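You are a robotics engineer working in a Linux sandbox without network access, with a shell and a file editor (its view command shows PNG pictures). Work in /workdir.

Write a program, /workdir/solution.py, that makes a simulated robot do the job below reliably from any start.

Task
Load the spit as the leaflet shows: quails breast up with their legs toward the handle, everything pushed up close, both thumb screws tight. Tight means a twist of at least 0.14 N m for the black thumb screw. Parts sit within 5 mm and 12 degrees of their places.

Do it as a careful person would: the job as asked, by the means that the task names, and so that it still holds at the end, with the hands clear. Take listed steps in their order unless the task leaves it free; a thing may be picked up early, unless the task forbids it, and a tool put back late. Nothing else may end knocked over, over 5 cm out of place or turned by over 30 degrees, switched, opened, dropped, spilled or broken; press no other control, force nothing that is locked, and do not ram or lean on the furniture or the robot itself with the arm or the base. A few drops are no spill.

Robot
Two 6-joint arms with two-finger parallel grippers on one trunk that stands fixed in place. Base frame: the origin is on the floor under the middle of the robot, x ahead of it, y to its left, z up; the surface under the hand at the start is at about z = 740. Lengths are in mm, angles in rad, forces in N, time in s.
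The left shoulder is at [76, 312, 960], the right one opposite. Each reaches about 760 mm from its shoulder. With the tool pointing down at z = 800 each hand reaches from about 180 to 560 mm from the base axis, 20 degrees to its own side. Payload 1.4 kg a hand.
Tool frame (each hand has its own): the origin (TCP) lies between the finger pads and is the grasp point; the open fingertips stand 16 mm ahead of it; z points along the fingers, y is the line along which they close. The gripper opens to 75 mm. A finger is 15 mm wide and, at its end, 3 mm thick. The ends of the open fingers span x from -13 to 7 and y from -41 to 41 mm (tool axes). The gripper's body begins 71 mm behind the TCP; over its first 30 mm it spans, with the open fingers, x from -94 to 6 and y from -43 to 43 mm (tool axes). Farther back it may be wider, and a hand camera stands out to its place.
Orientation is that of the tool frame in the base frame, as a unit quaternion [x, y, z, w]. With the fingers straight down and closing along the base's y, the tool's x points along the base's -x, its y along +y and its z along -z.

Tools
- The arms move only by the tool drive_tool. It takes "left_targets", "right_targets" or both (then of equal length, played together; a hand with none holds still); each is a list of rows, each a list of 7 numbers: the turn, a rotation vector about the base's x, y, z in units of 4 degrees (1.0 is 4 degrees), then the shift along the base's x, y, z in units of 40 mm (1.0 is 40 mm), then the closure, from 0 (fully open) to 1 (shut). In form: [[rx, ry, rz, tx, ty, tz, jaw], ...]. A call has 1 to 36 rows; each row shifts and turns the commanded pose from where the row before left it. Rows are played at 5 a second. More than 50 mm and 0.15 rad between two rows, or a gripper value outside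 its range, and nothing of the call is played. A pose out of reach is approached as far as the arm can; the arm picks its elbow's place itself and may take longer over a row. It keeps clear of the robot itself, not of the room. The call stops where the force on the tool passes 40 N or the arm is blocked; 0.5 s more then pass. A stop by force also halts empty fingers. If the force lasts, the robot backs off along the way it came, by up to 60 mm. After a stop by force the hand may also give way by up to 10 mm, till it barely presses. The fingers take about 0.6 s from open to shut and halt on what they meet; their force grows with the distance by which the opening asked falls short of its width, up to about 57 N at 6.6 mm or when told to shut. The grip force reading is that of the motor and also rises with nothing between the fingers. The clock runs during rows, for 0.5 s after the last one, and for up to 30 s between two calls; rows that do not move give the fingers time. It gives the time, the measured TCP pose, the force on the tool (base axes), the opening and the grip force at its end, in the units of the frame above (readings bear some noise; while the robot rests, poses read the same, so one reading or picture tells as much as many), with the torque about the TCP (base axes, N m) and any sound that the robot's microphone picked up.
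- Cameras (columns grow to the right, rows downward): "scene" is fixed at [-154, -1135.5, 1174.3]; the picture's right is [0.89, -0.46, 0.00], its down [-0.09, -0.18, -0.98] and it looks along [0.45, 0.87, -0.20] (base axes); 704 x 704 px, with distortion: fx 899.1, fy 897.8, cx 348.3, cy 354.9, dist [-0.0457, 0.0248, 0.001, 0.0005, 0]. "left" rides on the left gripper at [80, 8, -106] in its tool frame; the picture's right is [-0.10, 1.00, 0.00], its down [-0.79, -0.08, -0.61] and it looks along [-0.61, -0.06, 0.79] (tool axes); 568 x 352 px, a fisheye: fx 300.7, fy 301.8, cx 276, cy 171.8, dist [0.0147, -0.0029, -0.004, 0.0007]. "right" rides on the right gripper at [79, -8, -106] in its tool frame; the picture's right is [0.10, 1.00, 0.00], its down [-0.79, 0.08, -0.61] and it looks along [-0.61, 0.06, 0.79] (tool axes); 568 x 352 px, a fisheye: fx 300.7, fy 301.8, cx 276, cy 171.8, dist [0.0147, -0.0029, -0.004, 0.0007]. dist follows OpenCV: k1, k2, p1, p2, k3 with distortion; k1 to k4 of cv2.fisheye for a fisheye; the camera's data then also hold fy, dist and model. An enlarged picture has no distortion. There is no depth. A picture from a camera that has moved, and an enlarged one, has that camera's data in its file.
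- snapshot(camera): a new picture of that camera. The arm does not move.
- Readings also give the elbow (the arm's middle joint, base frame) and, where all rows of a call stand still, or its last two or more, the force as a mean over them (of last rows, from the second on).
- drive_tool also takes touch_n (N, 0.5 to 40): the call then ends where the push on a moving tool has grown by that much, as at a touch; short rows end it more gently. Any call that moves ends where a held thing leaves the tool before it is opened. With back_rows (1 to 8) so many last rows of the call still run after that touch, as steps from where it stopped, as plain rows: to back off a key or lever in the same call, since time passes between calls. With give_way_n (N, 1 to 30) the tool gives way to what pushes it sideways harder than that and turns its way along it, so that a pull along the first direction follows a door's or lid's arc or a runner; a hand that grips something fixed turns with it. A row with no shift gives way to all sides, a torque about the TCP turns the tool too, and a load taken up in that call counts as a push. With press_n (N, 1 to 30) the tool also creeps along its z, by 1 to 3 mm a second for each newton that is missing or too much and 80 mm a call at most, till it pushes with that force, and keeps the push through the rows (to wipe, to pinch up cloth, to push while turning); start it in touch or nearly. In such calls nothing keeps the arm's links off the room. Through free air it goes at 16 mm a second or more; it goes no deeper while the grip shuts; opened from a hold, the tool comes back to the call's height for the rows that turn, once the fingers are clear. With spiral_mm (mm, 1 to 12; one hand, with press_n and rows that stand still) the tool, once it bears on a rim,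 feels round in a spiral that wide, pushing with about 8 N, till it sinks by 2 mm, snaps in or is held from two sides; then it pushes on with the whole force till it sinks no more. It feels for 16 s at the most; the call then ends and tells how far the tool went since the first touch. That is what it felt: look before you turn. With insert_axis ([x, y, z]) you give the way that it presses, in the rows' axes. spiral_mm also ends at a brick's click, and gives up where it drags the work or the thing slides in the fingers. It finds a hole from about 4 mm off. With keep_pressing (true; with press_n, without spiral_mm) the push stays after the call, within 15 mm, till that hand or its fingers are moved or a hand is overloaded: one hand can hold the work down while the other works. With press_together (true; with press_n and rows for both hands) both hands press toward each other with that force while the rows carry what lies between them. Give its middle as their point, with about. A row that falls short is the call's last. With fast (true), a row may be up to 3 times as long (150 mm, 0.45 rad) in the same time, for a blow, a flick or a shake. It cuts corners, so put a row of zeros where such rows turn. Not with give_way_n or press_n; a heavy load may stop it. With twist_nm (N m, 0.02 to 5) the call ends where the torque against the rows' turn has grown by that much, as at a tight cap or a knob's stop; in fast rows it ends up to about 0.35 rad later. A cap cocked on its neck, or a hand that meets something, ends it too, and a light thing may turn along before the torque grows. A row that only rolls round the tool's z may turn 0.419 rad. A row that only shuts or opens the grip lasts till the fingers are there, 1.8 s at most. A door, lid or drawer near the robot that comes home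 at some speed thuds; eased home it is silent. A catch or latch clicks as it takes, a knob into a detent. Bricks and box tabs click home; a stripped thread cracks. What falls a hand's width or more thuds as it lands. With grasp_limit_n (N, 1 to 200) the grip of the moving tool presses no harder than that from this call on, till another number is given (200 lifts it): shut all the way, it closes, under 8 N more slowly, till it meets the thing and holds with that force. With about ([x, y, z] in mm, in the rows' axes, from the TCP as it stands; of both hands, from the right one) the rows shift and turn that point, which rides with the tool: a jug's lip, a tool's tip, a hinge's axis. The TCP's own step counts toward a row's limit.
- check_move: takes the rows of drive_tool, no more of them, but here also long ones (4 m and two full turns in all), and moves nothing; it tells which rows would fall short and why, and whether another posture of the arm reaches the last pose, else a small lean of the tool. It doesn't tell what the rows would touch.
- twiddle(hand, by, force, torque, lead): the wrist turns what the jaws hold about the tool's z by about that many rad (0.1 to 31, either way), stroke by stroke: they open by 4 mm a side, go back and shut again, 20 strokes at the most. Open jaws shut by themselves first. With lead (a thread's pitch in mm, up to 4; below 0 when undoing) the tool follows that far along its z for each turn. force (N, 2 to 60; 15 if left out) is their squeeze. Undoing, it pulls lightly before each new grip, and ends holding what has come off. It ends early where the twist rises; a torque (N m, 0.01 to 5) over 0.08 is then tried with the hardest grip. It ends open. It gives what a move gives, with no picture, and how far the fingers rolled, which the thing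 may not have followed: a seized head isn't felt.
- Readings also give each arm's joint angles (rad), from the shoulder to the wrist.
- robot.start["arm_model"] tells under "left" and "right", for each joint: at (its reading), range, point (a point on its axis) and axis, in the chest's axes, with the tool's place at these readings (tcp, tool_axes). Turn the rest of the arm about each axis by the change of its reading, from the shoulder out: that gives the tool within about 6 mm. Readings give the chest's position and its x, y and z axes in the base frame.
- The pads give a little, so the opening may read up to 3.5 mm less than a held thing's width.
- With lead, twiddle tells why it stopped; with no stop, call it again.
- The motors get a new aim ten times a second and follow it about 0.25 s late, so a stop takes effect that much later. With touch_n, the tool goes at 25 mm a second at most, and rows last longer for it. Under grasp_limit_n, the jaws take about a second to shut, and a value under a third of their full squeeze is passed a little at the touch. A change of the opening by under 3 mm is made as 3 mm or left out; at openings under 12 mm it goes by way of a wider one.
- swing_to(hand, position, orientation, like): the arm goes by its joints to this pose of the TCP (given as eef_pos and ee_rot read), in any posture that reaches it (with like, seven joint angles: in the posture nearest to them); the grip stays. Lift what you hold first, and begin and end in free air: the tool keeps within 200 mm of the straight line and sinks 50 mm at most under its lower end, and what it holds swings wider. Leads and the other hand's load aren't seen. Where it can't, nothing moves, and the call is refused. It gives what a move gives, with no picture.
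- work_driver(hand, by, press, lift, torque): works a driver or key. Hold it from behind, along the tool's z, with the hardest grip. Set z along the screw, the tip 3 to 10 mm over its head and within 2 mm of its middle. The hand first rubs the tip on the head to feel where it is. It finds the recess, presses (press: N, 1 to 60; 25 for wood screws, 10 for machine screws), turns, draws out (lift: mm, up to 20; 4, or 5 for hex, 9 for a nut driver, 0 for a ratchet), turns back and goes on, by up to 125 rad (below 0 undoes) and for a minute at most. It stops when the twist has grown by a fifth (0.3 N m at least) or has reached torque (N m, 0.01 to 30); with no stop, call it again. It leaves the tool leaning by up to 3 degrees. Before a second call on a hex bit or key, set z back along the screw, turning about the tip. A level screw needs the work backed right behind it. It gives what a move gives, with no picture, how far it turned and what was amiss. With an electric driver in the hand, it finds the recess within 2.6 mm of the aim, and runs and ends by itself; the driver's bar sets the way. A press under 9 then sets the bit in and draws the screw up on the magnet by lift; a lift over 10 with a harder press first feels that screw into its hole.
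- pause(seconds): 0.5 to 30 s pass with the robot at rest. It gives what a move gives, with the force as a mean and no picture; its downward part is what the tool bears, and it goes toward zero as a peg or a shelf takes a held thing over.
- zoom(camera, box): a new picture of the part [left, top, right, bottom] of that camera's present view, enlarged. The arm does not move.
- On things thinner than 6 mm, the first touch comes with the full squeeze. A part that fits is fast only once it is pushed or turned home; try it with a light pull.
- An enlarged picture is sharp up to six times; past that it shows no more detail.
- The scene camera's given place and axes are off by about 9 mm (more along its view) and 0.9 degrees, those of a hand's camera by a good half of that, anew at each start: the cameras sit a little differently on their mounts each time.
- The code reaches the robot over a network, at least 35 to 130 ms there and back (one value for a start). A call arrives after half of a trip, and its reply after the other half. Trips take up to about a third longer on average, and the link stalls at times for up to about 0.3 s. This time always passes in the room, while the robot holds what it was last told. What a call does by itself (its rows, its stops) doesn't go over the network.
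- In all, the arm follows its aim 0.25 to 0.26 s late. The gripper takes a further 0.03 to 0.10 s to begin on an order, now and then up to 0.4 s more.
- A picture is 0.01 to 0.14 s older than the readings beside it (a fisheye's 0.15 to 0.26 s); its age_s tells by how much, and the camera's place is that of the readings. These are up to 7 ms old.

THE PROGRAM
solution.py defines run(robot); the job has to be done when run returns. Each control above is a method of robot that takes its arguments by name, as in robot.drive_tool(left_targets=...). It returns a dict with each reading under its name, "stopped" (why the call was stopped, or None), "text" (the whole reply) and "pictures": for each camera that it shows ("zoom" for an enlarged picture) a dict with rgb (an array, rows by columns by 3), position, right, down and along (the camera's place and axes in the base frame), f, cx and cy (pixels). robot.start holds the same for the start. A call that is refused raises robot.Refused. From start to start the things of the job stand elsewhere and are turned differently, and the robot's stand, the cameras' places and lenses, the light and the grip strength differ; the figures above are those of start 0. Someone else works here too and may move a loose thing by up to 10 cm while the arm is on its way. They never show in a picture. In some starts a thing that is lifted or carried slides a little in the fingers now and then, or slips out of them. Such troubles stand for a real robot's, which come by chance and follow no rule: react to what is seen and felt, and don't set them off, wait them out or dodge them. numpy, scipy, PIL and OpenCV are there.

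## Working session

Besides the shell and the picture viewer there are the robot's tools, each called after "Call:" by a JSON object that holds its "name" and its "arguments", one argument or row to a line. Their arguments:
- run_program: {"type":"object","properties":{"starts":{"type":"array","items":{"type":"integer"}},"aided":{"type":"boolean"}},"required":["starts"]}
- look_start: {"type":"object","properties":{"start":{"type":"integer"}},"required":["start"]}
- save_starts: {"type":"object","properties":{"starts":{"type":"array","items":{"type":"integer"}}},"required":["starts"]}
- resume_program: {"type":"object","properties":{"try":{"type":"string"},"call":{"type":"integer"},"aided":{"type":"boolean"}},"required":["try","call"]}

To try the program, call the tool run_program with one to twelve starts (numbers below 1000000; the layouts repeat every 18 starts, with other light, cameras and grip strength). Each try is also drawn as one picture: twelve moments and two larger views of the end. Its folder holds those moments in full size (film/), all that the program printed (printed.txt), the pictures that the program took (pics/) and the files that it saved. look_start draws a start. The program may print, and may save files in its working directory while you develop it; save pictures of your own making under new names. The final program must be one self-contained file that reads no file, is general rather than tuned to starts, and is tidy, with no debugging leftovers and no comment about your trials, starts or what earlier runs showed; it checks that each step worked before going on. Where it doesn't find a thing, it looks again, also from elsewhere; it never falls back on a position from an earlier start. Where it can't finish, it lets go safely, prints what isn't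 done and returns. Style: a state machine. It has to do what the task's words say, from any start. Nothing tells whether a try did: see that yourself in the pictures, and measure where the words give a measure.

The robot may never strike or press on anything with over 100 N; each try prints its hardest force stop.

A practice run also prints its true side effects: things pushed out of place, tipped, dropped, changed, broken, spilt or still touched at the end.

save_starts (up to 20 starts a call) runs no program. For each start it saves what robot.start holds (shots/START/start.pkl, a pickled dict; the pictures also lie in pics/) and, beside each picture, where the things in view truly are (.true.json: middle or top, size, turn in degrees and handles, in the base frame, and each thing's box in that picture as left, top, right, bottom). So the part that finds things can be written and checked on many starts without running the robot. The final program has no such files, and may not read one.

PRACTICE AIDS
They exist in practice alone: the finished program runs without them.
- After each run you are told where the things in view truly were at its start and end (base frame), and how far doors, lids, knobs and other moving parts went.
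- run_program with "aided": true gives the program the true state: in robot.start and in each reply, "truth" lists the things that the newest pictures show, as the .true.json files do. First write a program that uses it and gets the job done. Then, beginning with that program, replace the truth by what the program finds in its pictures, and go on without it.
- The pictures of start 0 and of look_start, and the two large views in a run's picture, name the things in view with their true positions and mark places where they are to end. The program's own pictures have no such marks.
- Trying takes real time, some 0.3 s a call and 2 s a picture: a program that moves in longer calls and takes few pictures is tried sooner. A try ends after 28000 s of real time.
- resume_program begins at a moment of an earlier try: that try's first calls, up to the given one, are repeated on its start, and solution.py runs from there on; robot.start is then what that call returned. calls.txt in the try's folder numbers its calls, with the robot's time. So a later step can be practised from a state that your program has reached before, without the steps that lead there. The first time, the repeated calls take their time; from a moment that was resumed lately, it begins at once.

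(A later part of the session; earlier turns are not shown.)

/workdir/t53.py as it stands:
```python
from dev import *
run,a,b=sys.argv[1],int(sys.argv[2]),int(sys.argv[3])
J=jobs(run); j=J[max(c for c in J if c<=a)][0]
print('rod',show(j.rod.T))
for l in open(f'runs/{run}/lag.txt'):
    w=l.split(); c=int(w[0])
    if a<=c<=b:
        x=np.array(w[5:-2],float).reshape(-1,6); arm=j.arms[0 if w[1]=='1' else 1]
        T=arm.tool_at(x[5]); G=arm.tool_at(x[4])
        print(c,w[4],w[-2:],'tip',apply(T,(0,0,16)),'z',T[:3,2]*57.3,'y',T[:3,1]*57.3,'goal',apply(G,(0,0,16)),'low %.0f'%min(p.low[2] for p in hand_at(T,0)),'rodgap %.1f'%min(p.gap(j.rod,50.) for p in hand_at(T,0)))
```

```bash
cd /workdir && timeout 100 python t53.py 054_start63 232 243; timeout 100 python t53.py 054_start63 436 449; cat src/b_robot.py
```

```text
rod [535.5 139.5 821.7] x[  0.  -57.3  -0. ] z[ 0.  -0.  57.3]
234 26 ['travel', 'go'] tip [586.9  40.1 765.3] z [ 13.  -21.1 -51.6] y [-34.9  38.3 -24.5] goal [597.8  37.9 775.3] low 764 rodgap -0.1
236 9 ['travel', 'go'] tip [595.9  38.4 772.5] z [ 16.9 -21.9 -50.2] y [-32.8  38.  -27.7] goal [597.8  37.9 775.3] low 771 rodgap 2.3
239 2 ['glide', 'take'] tip [603.2  32.1 759.7] z [ 16.1 -23.3 -49.8] y [-30.4  39.5 -28.3] goal [602.   30.6 758.5] low 758 rodgap 6.0
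240 1 ['settle', 'g'] tip [601.6  31.2 760.3] z [ 15.5 -23.7 -49.8] y [-30.4  39.5 -28.3] goal [601.7  31.4 759.9] low 759 rodgap 5.3
241 5 ['glide', 'take'] tip [607.9  26.2 749. ] z [ 16.1 -23.5 -49.7] y [-30.2  39.5 -28.5] goal [605.4  25.7 748.1] low 747 rodgap 6.8
242 1 ['settle', 'g'] tip [605.1  25.2 748.6] z [ 15.5 -23.5 -49.9] y [-30.5  39.5 -28.2] goal [605.4  26.2 748.6] low 747 rodgap 4.7
rod [535.5 139.5 821.7] x[  0.  -57.3  -0. ] z[ 0.  -0.  57.3]
439 39 ['travel', 'go'] tip [586.3  41.1 767.2] z [ 12.8 -21.4 -51.6] y [-33.9  39.1 -24.6] goal [599.2  35.  773.7] low 766 rodgap 1.2
441 9 ['travel', 'go'] tip [590.2  36.8 768.5] z [ 15.6 -21.7 -50.7] y [-32.3  39.1 -26.6] goal [599.2  35.  773.7] low 767 rodgap -0.0
444 2 ['glide', 'take'] tip [604.9  30.5 757.5] z [ 17.7 -21.5 -50.1] y [-31.9  38.6 -27.8] goal [602.6  30.6 757.2] low 756 rodgap 3.1
445 1 ['settle', 'g'] tip [602.2  30.9 756.5] z [ 17.2 -21.3 -50.3] y [-31.9  38.9 -27.4] goal [602.8  30.7 757.1] low 755 rodgap 2.0
446 5 ['glide', 'take'] tip [609.5  25.8 749.5] z [ 18.1 -21.7 -49.9] y [-31.4  38.7 -28.2] goal [606.3  26.1 746.7] low 748 rodgap 3.8
447 1 ['settle', 'g'] tip [605.8  26.  742.4] z [ 17.5 -21.8 -50. ] y [-31.6  38.7 -28. ] goal [606.6  26.2 746.5] low 741 rodgap 1.4
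448 1 ['settle', 'g'] tip [603.8  26.7 741.9] z [ 17.  -21.7 -50.2] y [-31.9  38.8 -27.6] goal [606.2  25.8 746.7] low 740 rodgap 0.2
449 1 ['settle', 'g'] tip [606.   25.9 749. ] z [ 17.2 -21.7 -50.1] y [-31.8  38.8 -27.7] goal [606.2  25.9 746.7] low 748 rodgap 2.7

# ---------------------------------------------------------------------------
# Cameras
# ---------------------------------------------------------------------------
class View:
    """A picture with the calibrated pose of its camera."""

    def __init__(self, picture, T):
        self.rgb = picture["rgb"]
        self.T = T
        self.focal = np.array([picture["f"], picture.get("fy", picture["f"])], float)
        self.centre = np.array([picture["cx"], picture["cy"]], float)
        self.dist = picture["dist"] if picture.get("model") == "fisheye" else None
        self.size = np.array(self.rgb.shape[1::-1])
        self.blind = np.zeros(self.rgb.shape[:2], bool)
        self.screens = []

    @property
    def eye(self):
        return self.T[:3, 3]

    def scale(self, point):
        """Pixels to a millimetre at a point."""
        return self.focal[0] / norm(point - self.eye)

    def slopes(self, blur):
        """Change of log brightness over one blur width: along columns and rows, for each colour."""
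        return self._slopes(2 ** (round(2 * np.log2(blur)) / 2))

    @functools.lru_cache(maxsize=10)
    def _slopes(self, blur):
        smooth = cv2.GaussianBlur(np.log(self.rgb.astype(np.float32) + 25), (0, 0), blur)
        return np.concatenate([cv2.Sobel(smooth, -1, *way, ksize=1, scale=blur / 2) for way in ((1, 0), (0, 1))], 2)

    def _fisheye(self, angle):
        return 1 + sum(k * angle ** (2 * i + 2) for i, k in enumerate(self.dist))

    def project(self, points):
        local = (np.asarray(points, float) - self.eye) @ self.T[:3, :3]
        if self.dist is None:
            scale = 1 / np.maximum(local[..., 2], 1e-3)
        else:
            radius = np.maximum(norm(local[..., :2]), 1e-9)
            angle = np.minimum(np.arctan2(radius, local[..., 2]), 1.5)
            scale = angle * self._fisheye(angle) / radius
        return local[..., :2] * scale[..., None] * self.focal + self.centre

    def local_rays(self, pixels):
        xy = (np.asarray(pixels, float) - self.centre) / self.focal
        if self.dist is None:
            return unit(np.concatenate([xy, np.ones_like(xy[..., :1])], -1))
        radius = angle = np.maximum(norm(xy), 1e-9)
        for _ in range(5):
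            angle = radius / self._fisheye(angle)
        return np.concatenate([xy * (np.sin(angle) / radius)[..., None], np.cos(angle)[..., None]], -1)

    def cover(self, things, above=0.0, border=1.2):
        """Marks the part of the picture that things take up as blind, but for pieces that are not above a height."""
        mask = self.blind.astype(np.uint8)
        for thing in things:
            for corners in thing.shape.pieces:
                corners = apply(thing.T, corners)
                if ((corners - self.eye) @ self.T[:3, 2]).min() > 10 and corners[:, 2].max() > above:
                    hull = cv2.convexHull(np.clip(self.project(corners), -9000, 9000).astype(np.int32))
                    cv2.fillConvexPoly(mask, hull, 1)
                    cv2.polylines(mask, [hull], True, 1, 1 + int(2 * border * self.scale(thing.place)))
        self.blind = mask > 0

    def shows(self, pixels, border=2):
        """Which pixels lie in the picture and are not hidden by the hand."""
        inside = ((pixels >= border) & (pixels < self.size - 1 - border)).all(-1)
        index = np.where(inside[..., None], np.rint(pixels), 0).astype(int)
        return inside & ~self.blind[index[..., 1], index[..., 0]]


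def camera_pose(picture):
    axes = np.array([picture["right"], picture["down"], picture["along"]], float).T
    return pose(Rotation.from_matrix(axes).as_matrix(), picture["position"])


# ---------------------------------------------------------------------------
# Arms: soft joints with friction and backlash, driven through Cartesian rows
# ---------------------------------------------------------------------------
FRICTION = np.array([[7.2, 8.2, 8.6, 20.2, 16.3, 15.3], [0, 2.4, 1.9, 3.6, 7.5, 0]]) * 1e-3  # rad, and rad for each N m
SAG = np.array([[0, -1.1, -5.5, 0, 0, 0], [0, -0.5, 0.5, 0, -4.2, 0]]) * 1e-3
BACKLASH = deg([0.19, 0.07, 0.0, 0.04, 0.09, 0.08])
STIFFNESS = np.array([75.0, 75.0, 75.0, 10.0, 10.0, 10.0])
GIVE = deg([0.0, 0.07, 0.045, 0.5, 0.55, 0.0])
WORKING_POSTURE = np.array([0.0, 0.3, 1.8, 1.04, np.pi / 2, 0.0])
FULL_OPENING = 75.0


class Arm:
    """One arm. Its poses and joint angles are the true ones, after calibration."""

    def __init__(self, robot, name, side):
        self.robot, self.name, self.side, self.partner = robot, name, side, None
        self.motors = np.delete(robot.start["arm_model"][name]["at"], 2)
        self.command = forward(self.motors, side)
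        self.aim = self.motors.copy()
        self.wide_picture = robot.start["pictures"][name]
        self.nominal_mount = inverse(self.command) @ camera_pose(self.wide_picture)
        self.set_calibration(np.zeros(19))
        self.play = np.zeros(6)
        self.own_lag, self.recent_lag = np.zeros((2, 6)), np.zeros(6)
        self.way, self.taut, self.strain = np.zeros(6), np.zeros(6), np.zeros(6)
        self.opening = self.width = FULL_OPENING
        self.stopped, self.in_step, self.rested, self.calls, self.twist = None, False, False, 0, 0.0
        self.held, self.grasp, self.held_width, self.taken_at = None, None, 0.0, None

    def set_calibration(self, values):
        """Six joint offsets, the camera's mount, the shoulder's turn, the tool's shift and the amount of backlash."""
        self.calibration, self.offsets, self.slack = values, values[:6], 1 + values[18]
        self.mount = self.nominal_mount @ pose(turn(values[6:9]), values[9:12])
        self.base = turned(np.eye(4), values[12:15], shoulder(self.side))
        exact, offset = (forward(WORKING_POSTURE + share * self.offsets, self.side)[:3, 3] for share in (0, 1))
        self.shift = exact - offset + values[15:18]

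    def shift_at(self, q):
        """The tool's shift makes up for the joint offsets in the working posture; it fades as the arm stretches."""
        bend = (q[2] - ELBOW_BEND) / 2
        x, y, z = self.shift
        lengthwise = np.sin(q[1] + bend) * (x * np.cos(q[0]) - y * self.side * np.sin(q[0])) + z * np.cos(q[1] + bend)
        return self.shift * min(1, 36 * np.sin(bend) / max(abs(lengthwise), 1e-6))

    def joints_for(self, motors, play):
        q = motors + self.offsets + play * self.slack
        return q + GIVE * gravity_load(q, self.side)

    def motors_for(self, q):
        return q - self.offsets - GIVE * gravity_load(q - GIVE * gravity_load(q, self.side), self.side)

    def tool_at(self, q):
        return self.base @ shifted(forward(q, self.side), self.shift_at(q))

    @property
    def q(self):
        return self.joints_for(self.motors, self.play)

    @property
    def tool(self):
        return self.tool_at(self.q)

    @property
    def held_pose(self):
        return self.tool @ inverse(self.grasp)

    def reach(self, T, margin=0.07):
        """Joint angles for a tool pose, or None if a joint would be near its end."""
        T, shift = inverse(self.base) @ T, 0.3 * self.shift
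        for _ in range(6):
            q = solve_joints(shifted(T, -shift), self.side)
            if q is None:
                return None
            used, shift = shift, self.shift_at(q)
            if norm(shift - used) < 0.1:
                break
        if q[2] < ELBOW_BEND + 0.22 + 2 * margin:
            return None
        motors = q - self.offsets
        return q if min((motors - JOINT_LOW).min(), (JOINT_HIGH - motors).min()) > margin else None

    # -- readings
    def read(self, reply):
        motors = np.delete(reply[self.name + "_joint angles"], 2)
        self.play = np.clip(self.play - (motors - self.motors), -BACKLASH, BACKLASH)
        self.motors, self.twist = motors, reply[self.name + "_torque"][2]
        self.width, self.stopped, self.rested = reply[self.name + "_width"], reply["stopped"], False

    def rest(self):
        """The joints creep on for a moment after a move, and pictures lag."""
        if not self.rested:
            self.read(self.robot.pause(seconds=0.5))
            self.rested = True

    def lose_aim(self, reason):
        """After a stop the robot aims at where the arm stands; that is known only roughly until the next swing."""
        self.stopped, self.in_step = reason, False
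        self.aim, self.taut, self.strain = self.motors.copy(), np.zeros(6), np.zeros(6)
        self.command = forward(self.aim, self.side)

    def regain_aim(self):
        """Gives the robot an absolute aim, so that its rows count from a known pose again."""
        self.aim, self.taut = np.clip(self.motors, JOINT_LOW + 0.03, JOINT_HIGH - 0.03), np.zeros(6)
        self.command = forward(self.aim, self.side)
        try:
            self.read(self.robot.swing_to(hand=self.name, position=self.command[:3, 3].tolist(),
                                          orientation=Rotation.from_matrix(self.command[:3, :3]).as_quat().tolist(),
                                          like=np.insert(self.aim, 2, 0).tolist()))
            self.in_step, self.calls = True, 0
        except self.robot.Refused:
            pass

    def keep_in_step(self):
        """In free air: regains the aim if it is lost, or if it may have drifted over many calls."""
        if not self.in_step or (self.calls > 35 and not self.held):
            self.regain_aim()

    def snapshot(self):
        self.rest()
        return self._view(self.robot.snapshot(camera=self.name)["pictures"][self.name])

    def zoom(self, point, size):
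        """Enlarged picture of about so many mm round a point."""
        self.rest()
        wide = View(self.wide_picture, self.tool @ self.mount)
        half = np.clip(wide.focal[0] * size / 2 / norm(point - wide.eye), 40, wide.size[1] / 2 - 1)
        middle = np.clip(wide.project(point), half, wide.size - half - 0.01)
        box = [float(v) for v in np.r_[middle - half, middle + half]]
        return self._view(self.robot.zoom(camera=self.name, box=box)["pictures"]["zoom"])

    def _view(self, picture):
        view = View(picture, self.tool @ self.mount)
        view.cover(hand_at(self.tool, self.width))
        return view

    # -- rows
    def lag_at(self, q, way):
        """How far each joint stays behind its aim when it comes to q, going its way (+1 or -1)."""
        load = gravity_load(q, self.side)
        own = np.where(way > 0, *self.own_lag) * np.abs(way)
        return SAG[0] + SAG[1] * load + way * (FRICTION[0] + FRICTION[1] * np.abs(load)) + own

    def aims_along(self, path, load=None):
        """Motor aims that make the joints follow a path in spite of their friction and backlash.

        load is the torque (N m) and force (N) that the tool is to exert by the end of the path."""
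        aims = []
        previous = start = self.q
        lead = self.aim - self.strain - self.motors - self.play * self.slack
        first_strain, self.strain = self.strain, np.zeros(6)
        if load is not None:
            self.strain = jacobian(path[-1], self.side).T @ (load * [1, 1, 1, 1e-3, 1e-3, 1e-3]) / STIFFNESS
        for i, q in enumerate(path):
            moves = np.abs(q - previous) > 0.0011
            self.way = np.where(moves, np.sign(q - previous), self.way)
            self.taut = np.where((self.way == self.taut) & (np.abs(q - start) < 0.15), self.taut, 0)
            lag = self.lag_at(q, self.way) + self.recent_lag * np.exp(-norm(q - start)) - 0.002 * self.way * (self.taut == 0)
            lead = np.where(moves, lag + self.way * BACKLASH * self.slack, lead)
            previous = np.where(moves, q, previous)
            strain = first_strain + (self.strain - first_strain) * (i + 1) / len(path)
            aims.append(self.motors_for(previous) + lead + strain)
        return aims

    def rows_to(self, aims, openings):
        """Rows of drive_tool that lead through the motor aims."""
        rows = []
        for aim, opening in zip(aims, openings):
            aim = np.clip(aim, JOINT_LOW + 0.01, JOINT_HIGH - 0.01)
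            aim[2] = max(aim[2], ELBOW_BEND + 0.12)
            size = difference(forward(aim, self.side), self.command)
            count = int(max(norm(size[:3]) / 0.135, norm(size[3:]) / 45)) + 1
            for share in np.arange(1, count + 1) / count:
                T = forward(self.aim + (aim - self.aim) * share, self.side)
                step = difference(T, self.command)
                closure = float(np.clip(1 - opening / FULL_OPENING, 0, 1))
                rows.append([*map(float, step[:3] / deg(4)), *map(float, step[3:] / 40), closure])
                self.command = T
            self.aim, self.opening = aim, opening
        return rows

    def learn_lag(self, before):
        """Notes how far each joint stays behind its aim after a move in free air."""
        step = self.motors - before
        self.recent_lag *= np.exp(-norm(step))
        surprise = np.clip(self.aim - self.motors - self.lag_at(self.q, self.way) - self.recent_lag, -0.02, 0.02)
        moved = step * self.way > 0.001
        stuck = ~moved & (surprise * self.way > -0.002) & (self.way != 0)
        self.own_lag += 0.08 * surprise * moved * [self.way > 0, self.way < 0]
        self.recent_lag += 0.6 * surprise * moved + (surprise + 0.0005 * self.way) * stuck
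        self.own_lag, self.recent_lag = np.clip(self.own_lag, -0.012, 0.012), np.clip(self.recent_lag, -0.022, 0.022)
        self.taut = np.where(moved | stuck, self.way, self.taut)

    # -- paths
    def joint_path(self, goal, start=None):
        start = self.q if start is None else start
        marks = [forward(start + (goal - start) * s, self.side) for s in np.linspace(0, 1, 5)]
        steps = np.array([difference(b, a) for a, b in zip(marks, marks[1:])])
        rows = max(norm(steps[:, :3]).sum() / 0.12, norm(steps[:, 3:]).sum() / 39, np.abs(goal - start).max() / 0.15)
        return [start + (goal - start) * s for s in eased(rows)]

    def straight_path(self, goal, step=12.0, start=None):
        start = self.tool if start is None else start
        d = difference(goal, start)
        rows = max(norm(d[3:]) / step, norm(d[:3]) * 200 / step)
        path = [self.reach(between(start, goal, s), 0.02) for s in eased(rows)]
        path = list(itertools.dropwhile(lambda q: q is None, path))
        if not path or any(q is None for q in path):
            raise Trouble("a straight move leaves the reach of the %s arm" % self.name)
        return path

    # -- moves
    def follow(self, path, load=None, opening=None, **options):
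        opening = self.opening if opening is None else opening
        before = self.motors
        aims = self.aims_along(path, load)
        drive({self: self.rows_to(aims + aims[-1:], itertools.repeat(opening))}, **options)
        if load is None and not self.stopped:
            self.learn_lag(before)
        if self.held and self.stopped:
            self.read(self.robot.pause(seconds=1.0) | {"stopped": self.stopped})
        if self.held and self.width < 0.6 * self.held_width:
            thing, self.held = self.held, None
            thing.put(self.held_pose)
            raise Missing("the %s has slipped out of the %s hand" % (thing.name, self.name))

    def settle(self, goal, tolerance=1.0, tries=6, loose=()):
        """Works the tool onto a pose, moving as few joints as will do, since each one sticks and slips.

        Along the directions in loose the place matters little. Returns the miss that is left."""
        weights = np.diag([90.0, 90.0, 90.0, 1.0, 1.0, 1.0])
        for direction in loose:
            weights[3:, 3:] -= 0.75 * np.outer(direction, direction)
        for attempt in range(tries + 1):
            miss = weights @ difference(goal, self.tool)
            if norm(miss) < tolerance or attempt == tries:
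                return norm(miss)
            q, options = self.q, []
            effects = weights @ jacobian(q, self.side)
            for chosen in itertools.product((0, 1), repeat=6):
                step = np.linalg.lstsq(effects * chosen, miss, rcond=1e-6)[0]
                step /= max(1, np.abs(step).max() / 0.09, -step[2] / max(q[2] - ELBOW_BEND - 0.22, 1e-3))
                scatter = np.where(np.sign(step) == self.taut, 0.0018, 0.003) + np.maximum(0.004 - np.abs(step), 0)
                options.append((norm(miss - effects @ step) ** 2 + ((effects * chosen * scatter) ** 2).sum(), step))
            self.follow([q + min(options[1:], key=lambda option: option[0])[1]])

    def glide(self, goal, step=12.0, **options):
        self.follow(self.straight_path(goal, step), **options)

    def slide(self, start, direction, distance, limit, step=10.0, free=0.0):
        """Moves the tool along a line from the pose start, pushing with at most limit N. Returns how far it got.

        Up to the distance free nothing is expected in the way."""
        force, stuck = 0.0, False
        done = (self.tool[:3, 3] - start[:3, 3]) @ direction
        while done < distance - 1.2:
            ahead = min(done + (3 if stuck else np.clip(free - done, step, 70 if self.held else 40)), distance)
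            unloaded = ahead <= free and force < 1 and not self.held
            self.follow(self.straight_path(shifted(start, ahead * direction), np.clip((ahead - done) / 3, 5, 20)),
                        load=None if unloaded else np.r_[0, 0, 0, force * direction])
            before, done = done, (self.tool[:3, 3] - start[:3, 3]) @ direction
            stuck = done - before < 0.3 * (ahead - before)
            if not self.in_step:
                self.regain_aim()
                break
            if stuck and force >= limit:
                break
            force = np.clip(force + (0.5 * limit if stuck else 0.15 * (ahead - done)), 0, limit)
        if force > 1:
            self.follow([self.q], load=np.zeros(6))
        return done

    def relax(self):
        """Takes the strain out of the joints, so that the hand stays put when it lets go."""
        self.strain, self.taut = np.zeros(6), np.zeros(6)
        drive({self: self.rows_to([self.motors + self.lag_at(self.q, np.zeros(6))], [self.opening])})

    def glide_toward(self, goal, step=8.0, **options):
        """Moves the tool as far toward a pose as the arm can reach."""
        for share in np.linspace(1, 0.1, 10):
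            if self.reach(between(self.tool, goal, share), 0.03) is not None:
                return self.glide(between(self.tool, goal, share), step, **options)

    def withdraw(self, shift):
        self.glide_toward(shifted(self.tool, shift))

    def set_fingers(self, opening, **options):
        drive({self: self.rows_to([self.aim], [opening])}, **options)


def eased(rows):
    """Shares of a way, one for each row, that start and end gently."""
    count = int(np.ceil(rows)) + (2 if rows > 2 else 0)
    speed = np.minimum(1, np.minimum(np.arange(1, count + 1), np.arange(count, 0, -1) - 0.4) / 2.2)
    return np.cumsum(speed) / speed.sum() if count > 1 else np.ones(1)


def drive(rows_of, **options):
    """Plays rows for one arm or both. A stop of one resets the aim of both."""
    count = max(map(len, rows_of.values()))
    padded = {arm: rows + [[0.0] * 6 + rows[-1][6:]] * (count - len(rows)) for arm, rows in rows_of.items()}
    robot = next(iter(rows_of)).robot
    for first in range(0, count, 36):
        reply = robot.drive_tool(**{arm.name + "_targets": rows[first:first + 36] for arm, rows in padded.items()},
                                 **options)
        for arm in rows_of:
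            arm.read(reply)
            arm.calls += 1
        if reply["stopped"] or any("out of reach" in key for key in reply):
            for either in (arm, arm.partner):
                either.read(reply)
                either.lose_aim(reply["stopped"] or "out of reach")
            break
    return reply
```

```bash
cd /workdir && grep -h "took .* fork [0-9]\.[0-9] " runs/0[345]*/log.txt | cut -c1-100 | head -40; echo; grep "took .* fork [0-9]\.[0-9] " runs/0[345]*/log.txt | cut -d: -f1 | uniq -c; echo; grep "did not get hold of the .* fork" runs/04[5-9]*/log.txt runs/05*/log.txt | cut -c1-170; cat src/m_job.py
```

```text
 129   took left double fork 2.4 [39.7 -16.1 10.5] x[43.2 17.7 -33.2] z[-37.6 20.4 -38.1]
 116   took left double fork 2.5 [36.1 -13.6 13.2] x[52.0 5.6 -23.4] z[-24.0 12.0 -50.6]
 798   took left end fork 2.8 [43.4 -12.1 9.6] x[-50.7 -4.2 26.4] z[-26.7 8.1 -50.0]
 325   took left double fork 2.4 [41.1 -16.8 11.8] x[43.0 17.8 -33.4] z[-37.8 20.3 -37.9]
 202   took left double fork 0.5 [-34.9 3.7 12.0] x[57.2 -1.8 3.1] z[3.6 28.3 -49.7]
 178   took right double fork 2.1 [-29.5 14.6 11.2] x[53.3 -7.3 -19.7] z[-21.0 -18.4 -50.0]
 166   took left double fork 2.4 [-39.6 16.2 10.5] x[-43.4 -17.9 -32.9] z[37.5 -20.7 -38.1]
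 320   took right double fork 2.3 [-40.2 18.2 11.5] x[-45.2 -19.5 -29.2] z[35.2 -25.1 -37.6]
 189   took right double fork 2.3 [29.5 -14.8 11.1] x[-53.4 7.4 -19.3] z[20.7 19.3 -49.8]
 179   took left double fork 2.3 [-40.8 13.2 10.7] x[-39.4 -10.3 -40.3] z[41.6 -9.7 -38.2]
 432   took left double fork 2.3 [-34.4 14.6 11.2] x[57.3 0.7 1.9] z[2.0 -19.5 -53.8]
 221   took right double fork 2.2 [29.6 -14.7 11.2] x[-53.6 7.1 -18.9] z[20.2 19.0 -50.2]
 243   took left double fork 0.5 [-34.3 3.5 12.1] x[57.3 -0.6 1.0] z[1.2 28.6 -49.6]

      1 runs/044_start11/log.txt
      2 runs/044_start8/log.txt
      1 runs/047_start11/log.txt
      1 runs/047_start27/log.txt
      1 runs/047_start5/log.txt
      1 runs/048_start11/log.txt
      1 runs/048_start27/log.txt
      1 runs/050_start23/log.txt
      1 runs/050_start29/log.txt
      1 runs/050_start45/log.txt
      1 runs/054_start41/log.txt
      1 runs/054_start63/log.txt

runs/046_start1/log.txt: 298 TROUBLE Trouble the fingers did not get hold of the end fork ['fetch', 'transfer', 'lift', 'take', 'failure']
runs/046_start1/log.txt: 347 TROUBLE Trouble the fingers did not get hold of the end fork ['fetch', 'transfer', 'lift', 'take', 'failure']
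runs/046_start12/log.txt: 168 TROUBLE Trouble the fingers did not get hold of the double fork ['clear', 'transfer', 'lift', 'take', 'failure']
runs/046_start12/log.txt: 195 TROUBLE Trouble the fingers did not get hold of the double fork ['clear', 'transfer', 'lift', 'take', 'failure']
runs/046_start13/log.txt: 411 TROUBLE Trouble the fingers did not get hold of the end fork ['clear', 'transfer', 'lift', 'take', 'failure']
runs/046_start13/log.txt: 441 TROUBLE Trouble the fingers did not get hold of the end fork ['clear', 'transfer', 'lift', 'take', 'failure']
runs/046_start13/log.txt: 468 TROUBLE Trouble the fingers did not get hold of the end fork ['clear', 'transfer', 'lift', 'take', 'failure']
runs/046_start2/log.txt: 555 TROUBLE Trouble the fingers did not get hold of the double fork ['<module>', 'fetch', 'lift', 'take', 'failure']
runs/047_start27/log.txt: 401 TROUBLE Trouble the fingers did not get hold of the double fork ['clear', 'transfer', 'lift', 'take', 'failure']
runs/047_start3/log.txt: 248 TROUBLE Trouble the fingers did not get hold of the double fork ['clear', 'transfer', 'lift', 'take', 'failure']
runs/048_start27/log.txt: 198 TROUBLE Trouble the fingers did not get hold of the double fork ['clear', 'transfer', 'lift', 'take', 'failure']
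runs/048_start27/log.txt: 224 TROUBLE Trouble the fingers did not get hold of the double fork ['clear', 'transfer', 'lift', 'take', 'failure']
runs/048_start27/log.txt: 289 TROUBLE Trouble the fingers did not get hold of the double fork ['clear', 'transfer', 'lift', 'take', 'failure']
runs/049_start17/log.txt: 218 TROUBLE Trouble the fingers did not get hold of the end fork ['clear', 'transfer', 'lift', 'take', 'failure']
runs/054_start48/log.txt: 357 TROUBLE Trouble the fingers did not get hold of the double fork ['clear', 'transfer', 'lift', 'take', 'failure']
runs/054_start63/log.txt: 212 TROUBLE Trouble the fingers did not get hold of the double fork ['clear', 'transfer', 'lift', 'take', 'failure']
runs/054_start63/log.txt: 450 TROUBLE Trouble the fingers did not get hold of the double fork ['clear', 'transfer', 'lift', 'take', 'failure']


# ---------------------------------------------------------------------------
# The job as a state machine: each state is a method that returns the next state
# ---------------------------------------------------------------------------
class Job(Screwer):
    def __init__(self, robot):
        super().__init__(robot)
        self.views = self.part = self.arm = self.flip = self.seats = None
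        self.robot, self.screws, self.counts, self.lean = robot, [], collections.Counter(), 0.0

    @property
    def step(self):
        return LEAFLET_STEPS[len(self.loaded)] if len(self.loaded) < len(LEAFLET_STEPS) else None

    @property
    def fork(self):
        """The end fork that gets the next screw."""
        return [thing for thing in self.loaded if thing.name == "end fork"][len(self.screws)]

    def loose(self, *names):
        return [thing for thing in self.world.named(*names) if thing not in self.loaded + self.screws]

    def finished_world(self):
        world = copy.copy(self.world)
        world.things = world.things + [Thing(step.name, kind_of(step.name).shape, self.slot(step.seat) @ step.flip)
                                       for step in LEAFLET_STEPS[len(self.loaded):]]
        return world

    def mounts_for(self, name):
        """The grips for the next part of a kind."""
        if name == "screw":
            world = self.finished_world()
            forks = [thing for thing in world.named("end fork") if thing.low[2] > TABLE + 40]
            return self.screw_mounts(world, max(forks, key=lambda fork: fork.place[1] * (-1 if self.screws else 1)))
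        return self.rod_mounts(next(step for step in LEAFLET_STEPS[len(self.loaded):] if step.name == name))

    def ways_to_move(self, thing, mounts):
        """Grips for carrying a part, the grips for it afterwards, and a way to drag it if carrying is awkward.

        A handle on a wrong side is rolled onto the next, if need be after it is carried into the open.
        A toppled part that is hard to right where it lies is first taken into the open as it is."""
        outward = -self.rod.T[:3, 1]
        if lies_on_wrong_side(thing, mounts):
            roll = best_drag(self.world, self.arms, thing, rolling_shifts(thing, outward, -10), np.zeros(3))
            if roll and roll.cost < 1.2:
                return [], mounts, roll
            mounts = [mount._replace(grip=mount.grip._replace(T=rolled(np.pi / 4) @ mount.grip.T)) for mount in mounts]
        takes = best_takes(self.world, self.arms, thing, next_rests(thing))
        if is_toppled(thing) and (not takes or takes[0].cost > 3.5):
            later = takes_in_the_open(self.arms, thing)
            if later and (not takes or takes[0].cost > min(take.cost for take in later) + 1.2):
                rest = settled(thing.name, thing.T)
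                plain = best_takes(self.world, self.arms, thing, [pose(rest[:3, :3], (rest[2, 3] - TABLE) * EZ)])
                if plain and (not takes or plain[0].cost < takes[0].cost - 1):
                    takes, mounts = plain, [Mount(arm, take.grip, None) for take in later for arm in self.arms]
        if takes and (takes[0].cost < 4.5 + 1.5 * self.counts[thing, "dragged"] or thing.name in ("quail", "end fork")):
            return takes, mounts, None
        drags = (best_drag(self.world, self.arms, thing, outward_shifts(thing, outward, least), outward)
                 for least in ((30,) if takes else (15, 0)))
        return takes, mounts, next(filter(None, drags), None)

    def transfer(self, thing, mounts):
        """Lays a part where, and how, it can be taken for the spit, or at least drags it nearer; then looks at it."""
        takes, mounts, drag = self.ways_to_move(thing, mounts)
        if drag:
            before = thing.T
            self.counts[thing, "dragged"] += 1
            self.drag(drag.arm, thing, drag.tool, drag.shift)
            places = [thing.T, before, between(before, thing.T, 0.5)]
        elif takes:
            take, T = plan_transfer(self.world, self.finished_world(), takes, thing, mounts)
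            self.lift(take.arm, thing, take.grip)
            self.put_down(take.arm, T @ take.arm.grasp)
            places = [thing.T]
        else:
            return self.make_room(thing)
        for T in places:
            thing.put(T)
            with contextlib.suppress(Missing):
                return self.observe(thing)
        raise Missing("the %s is not where it was put" % thing.name)

    def make_room(self, thing):
        """Moves a neighbour that keeps the hands from a part."""
        for other in sorted(self.loose(*PARTS), key=lambda other: norm(other.place - thing.place))[1:4]:
            self.world.things.remove(other)
            helps = any(self.ways_to_move(thing, None)[::2])
            self.world.things.append(other)
            if helps and any(self.ways_to_move(other, None)[::2]):
                self.part = other
                self.observe(other)
                self.transfer(other, self.mounts_for(other.name))
                self.part = thing
                return
        raise Trouble("no hand gets at the %s" % thing.name)

    def gets_shut_in(self, thing):
        """Whether the loaded spit would put a part out of reach."""
        if thing.name == "bearing" or thing.gap(Thing("", ROD, shifted(self.rod.T, -60 * EZ)), 110.0) >= 110:
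            return False
        later = self.finished_world()
        return best_mount(later, thing, thing.T, self.mounts_for(thing.name))[0] > 3 and \
            not any(take.cost < 2.7 for take in best_takes(later, self.arms, thing, next_rests(thing)))

    def on_spit(self, T):
        """Whether the part at work, at T, is on the rod or, for a screw, in its boss."""
        if self.part.name == "screw":
            return self.step is None and norm(apply(T, (SCREW_REACH - 4) * EX) - apply(self.fork.T, BOSS_TOP * EZ)) < 15
        return self.off_rod(T) < 14 and self.station(T) < self.length - 10 - 12 * (self.part.name != "handle")

    def free_hands(self):
        """Leaves what a hand holds on the rod, or puts it back on the table, and draws the hand back."""
        for arm in self.arms:
            if not arm.in_step:
                arm.regain_aim()
            if arm.held and (not arm.taken_at or (self.step and self.on_spit(arm.held_pose))):
                self.let_go(arm, 12)
            elif arm.held:
                self.world.bad_poses.append(arm.taken_at[0])
                way_off = max(self.length + 70 - self.station(arm.held_pose), 1) * self.along
                arm.withdraw(way_off if self.off_rod(arm.held_pose) < 20 else 12 * EZ)
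                self.use(arm)
                self.put_down(arm, *arm.taken_at, doubt=10)
            elif self.world.arm_gap(arm, arm.q) < 10:
                arm.set_fingers(arm.opening or min(arm.width + 8, FULL_OPENING))
                arm.withdraw(-APPROACH * arm.tool[:3, 2])

    def set_level(self, quail):
        """Sets a loaded quail back on the middle of the rod."""
        self.arm = self.regrip(quail, LEAFLET_STEPS[self.loaded.index(quail)], UNTURNED)
        self.leave_on_rod(self.arm, False)

    def sits_askew(self, thing):
        """Whether a second look confirms that a part does not sit level."""
        if not self.sits_level(thing):
            self.measure_on_rod([thing], 8)
        return not self.sits_level(thing)

    def count(self, what, limit):
        """Counts how often something is tried at the present step."""
        key = what, len(self.loaded), len(self.screws)
        self.counts[key] += 1
        if self.counts[key] > limit:
            raise Stuck("too many tries to " + what)
        return self.counts[key]

    def enter(self, state):
        """Runs one state and returns the next."""
        try:
            try:
                return getattr(self, state)()
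            except (Trouble, self.robot.Refused) as trouble:
                print("Trouble in state %s: %s" % (state, trouble))
                self.count("recover", 12)
                return "recover"
        except Stuck as reason:
            print("Giving up:", reason)
            return "give_up"

    # -- states
    def survey(self):
        self.views = self.look_round()
        return "find_parts"

    def find_parts(self):
        self.take_stock(self.chart_table(self.views), trusting=True)
        self.views = None
        self.level()
        return "gauge"

    def gauge(self):
        self.measure_rod()
        return "search" if self.lacking() else "clear"

    def search(self):
        """Looks for the lacking parts all over the table and, for the part at work, on the spit."""
        if self.step is None:
            screw = Thing("screw", SCREW, standing(apply(self.fork.T, (TIGHT_HEIGHT + 2) * EZ), 0.0))
            with contextlib.suppress(Missing):
                self.measure_screw(screw, self.fork)
                self.part = screw
                self.world.things.append(screw)
                return "turn_screw"
        self.look_again()
        if self.step and self.flip is not None and self.part.name == self.step.name and self.part.name in self.lacking():
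            self.part = Thing(self.part.name, self.part.shape, self.slot(self.length - 25))
            self.seek_on_rod(self.part, self.step, self.flip)
            self.world.things.append(self.part)
            return "inspect"
        if self.lacking():
            self.upset.update(self.lacking())
            raise Missing("not found: " + ", ".join(self.lacking()))
        return "clear"

    def clear(self):
        """Moves a part that the loaded spit would put out of reach, the nearest first."""
        for thing in sorted(self.loose(*PARTS), key=lambda thing: thing.place[0]) if self.step else ():
            if self.counts[thing] < 8 and self.gets_shut_in(thing) and \
                    (self.counts[thing] < 3 or any(self.ways_to_move(thing, None)[::2])):
                self.part = thing
                self.counts[thing] += 1
                self.observe(thing)
                self.transfer(thing, self.mounts_for(thing.name))
                return "clear"
        return "fetch"

    def fetch(self):
        """Takes the next part with a grip that will do for the spit."""
        if len(self.screws) == 2:
            return "finish"
        name = self.step.name if self.step else "screw"
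        mounts = self.mounts_for(name)
        if not mounts:
            raise Trouble("no hand can bring the %s to the spit" % name)
        self.part = part = min(self.loose(name), key=lambda thing: min(best_mount(self.world, thing, thing.T, mounts)[0], 5))
        self.observe(part)
        for patience in (3.5, 4.0, 4.5, 6.0, np.inf, np.inf, np.inf):
            cost, mount = best_mount(self.world, part, part.T, mounts)
            if cost < patience:
                self.arm, self.flip, self.lean = mount.arm, mount.flip, 0.0
                self.lift(self.arm, part, mount.grip)
                self.check_hold(self.arm)
                moved = difference(inverse(self.arm.grasp), inverse(mount.grip.T))
                if self.step and (norm(moved[:3]) > 0.3 or norm(moved[3:]) > (10 if name == "quail" else 7)):
                    raise Trouble("the %s sits askew in the fingers" % name)
                return "mount" if self.step else "set_screw"
            self.transfer(part, mounts)
        raise Trouble("the %s does not come to lie within reach" % name)

    def mount(self):
        self.thread(self.arm, self.step, self.flip)
        return "advance"

    def advance(self):
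        """Takes the held part as far along the rod as this hand can."""
        step, arm = self.step, self.arm
        arrives = seated = self.carry(arm, step, self.flip)
        if arrives and step.entry:
            apart = 1.8 if self.count("get the tines into the quail", 8) % 2 else 3.4
            offsets = self.lean + apart * np.array([0, 1, -1])
            seated = self.spike(arm, step, offsets) if step.name == "quail" else self.stab(arm, step, self.flip, offsets)
            if not seated:
                self.draw_back(arm, step, self.flip)
        self.leave_on_rod(arm, seated)
        if step.name in ("quail", "handle") or arrives != seated:
            return "inspect"
        return "change_hands" if step.entry and not arrives else "push"

    def change_hands(self):
        self.count("take the part along the rod", 12)
        self.arm = self.regrip(self.part, self.step, self.flip)
        return "advance"

    def back_off(self):
        """Draws back a part whose tines, or the tines before it, have gone wrong."""
        step, (s, aside) = self.step, self.on_rod(self.part.T)[:2, 3]
        self.count("draw the part back", 4)
        self.lean = -1.5 * np.sign(aside) * (step.name == "quail")
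        self.arm = self.regrip(self.part, step, self.flip, self.seat(step) + step.entry + 12 - s)
        self.draw_back(self.arm, step, self.flip)
        self.leave_on_rod(self.arm, False)
        return "inspect"

    def push(self):
        self.push_home(self.part, self.step, self.flip, min(2 + 3 * self.count("push the part home", 10), 14))
        return "inspect"

    def inspect(self):
        """Looks where the part sits on the rod and decides what it still needs."""
        step, part, soft = self.step, self.part, self.step.name == "quail"
        before = self.loaded[-1:] if self.station(part.T) < step.seat + 60 and step.name != "handle" else []
        self.measure_on_rod(before + [part])
        if before and self.sits_askew(before[0]):
            self.count("level the quail", 4)
            self.set_level(before[0])
            return "inspect"
        s, level = self.station(part.T), self.sits_level(part)
        gap = s - self.seat(step)
        tries = self.count("seat the part", 12) if gap < max(step.entry - 4, 8) else 0
        if level and gap < 2.2 + 0.35 * tries and (s < step.seat + 4.5 or soft or tries > 2):
            self.loaded.append(part)
            return "clear" if self.step else "review"
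        if step.entry and tries and gap > (4 if soft else 10) and (not level or tries % 3 == 0):
            return "back_off"
        return "change_hands" if soft or (step.entry and gap > 12) else "push"

    def review(self):
        """Before the screws lock the forks: do all the quails still sit level?"""
        self.seats = {thing: max(self.station(thing.T), step.seat * self.length / ROD_LENGTH)
                      for thing, step in zip(self.loaded, LEAFLET_STEPS)}
        for quail in self.loaded[6:1:-2]:
            self.measure_on_rod([quail], 8)
            while self.sits_askew(quail):
                self.count("level the quail", 6)
                self.set_level(quail)
                self.measure_on_rod([quail], 8)
        return "fetch"

    def set_screw(self):
        if not any(self.insert(self.arm, self.fork, self.flip, slant) for slant in (1.45, 1.0, 1.9)):
            raise Trouble("the screw does not go into the boss")
        self.let_go(self.arm, 14)
        return "turn_screw"

    def turn_screw(self):
        self.measure_screw(self.part, self.fork)
        if not self.turn_knob(self.part, self.fork):
            raise Trouble("the screw does not get tight")
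        if self.measure_screw(self.part, self.fork) < LEAD_IN + THREAD_TRAVEL - 1.5:
            raise Trouble("the screw is not all the way in")
        return "close_up"

    def close_up(self):
        """If the turning has drawn the parts apart, pushes them up again; with the screw undone, if its fork has moved."""
        handle, tries = self.loaded[-1], self.count("close up the parts", 20)
        self.measure_on_rod([handle])
        if self.station(handle.T) < self.seats[handle] + 2.5 or tries > 4:
            self.screws.append(self.part)
            return "fetch"
        self.measure_on_rod([self.fork], 8)
        drawn = self.station(self.fork.T) - self.seats[self.fork]
        undo = drawn > 3 and tries < 4
        if undo:
            self.turn_knob(self.part, self.fork, undo=True)
            for thing in (self.part, self.fork):
                thing.put(shifted(thing.T, -drawn * self.along))
        self.push_home(handle, LEAFLET_STEPS[-1], UNTURNED, 8)
        return "turn_screw" if undo else "close_up"

    def recover(self):
        """After a trouble: frees the hands and finds out what has become of the part at work."""
        if self.rod is None or self.views:
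            return "survey"
        self.free_hands()
        part = self.part
        if self.length is None:
            return "gauge"
        if part not in self.loose(*PARTS):
            return "search" if self.lacking() else "review" if part in self.loaded[8:] else "clear"
        with contextlib.suppress(Missing):
            if not self.on_spit(part.T):
                if part.low[2] > TABLE + 15:
                    part.put(settled(part.name, part.T))
                self.observe(part, 3)
                return "clear"
            if self.step:
                self.seek_on_rod(part, self.step, self.flip)
                return "inspect"
            self.measure_screw(part, self.fork)
            return "turn_screw"
        self.world.things.remove(part)
        self.upset.add(part.name)
        self.look_near(part.place)
        return "search" if self.lacking() else "clear"

    def give_up(self):
        for attempt in (self.free_hands, self.lower_and_open, self.finish):
            with contextlib.suppress(Trouble, self.robot.Refused):
                attempt()
        left = [step.name for step in LEAFLET_STEPS[len(self.loaded):]] + ["thumb screw"] * (2 - len(self.screws))
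        print("Not done:", ", ".join(left) or "drawing the hands back")

    def lower_and_open(self):
        for arm in self.arms:
            if arm.held:
                arm.slide(arm.tool, -EZ, arm.tool[2, 3] - TABLE, 2.0)
                self.let_go(arm, 12)

    def finish(self):
        for arm in self.arms:
            self.world.travel(arm, PARKED)


def run(robot):
    job, state = Job(robot), "survey"
    while state:
        state = job.enter(state)
```

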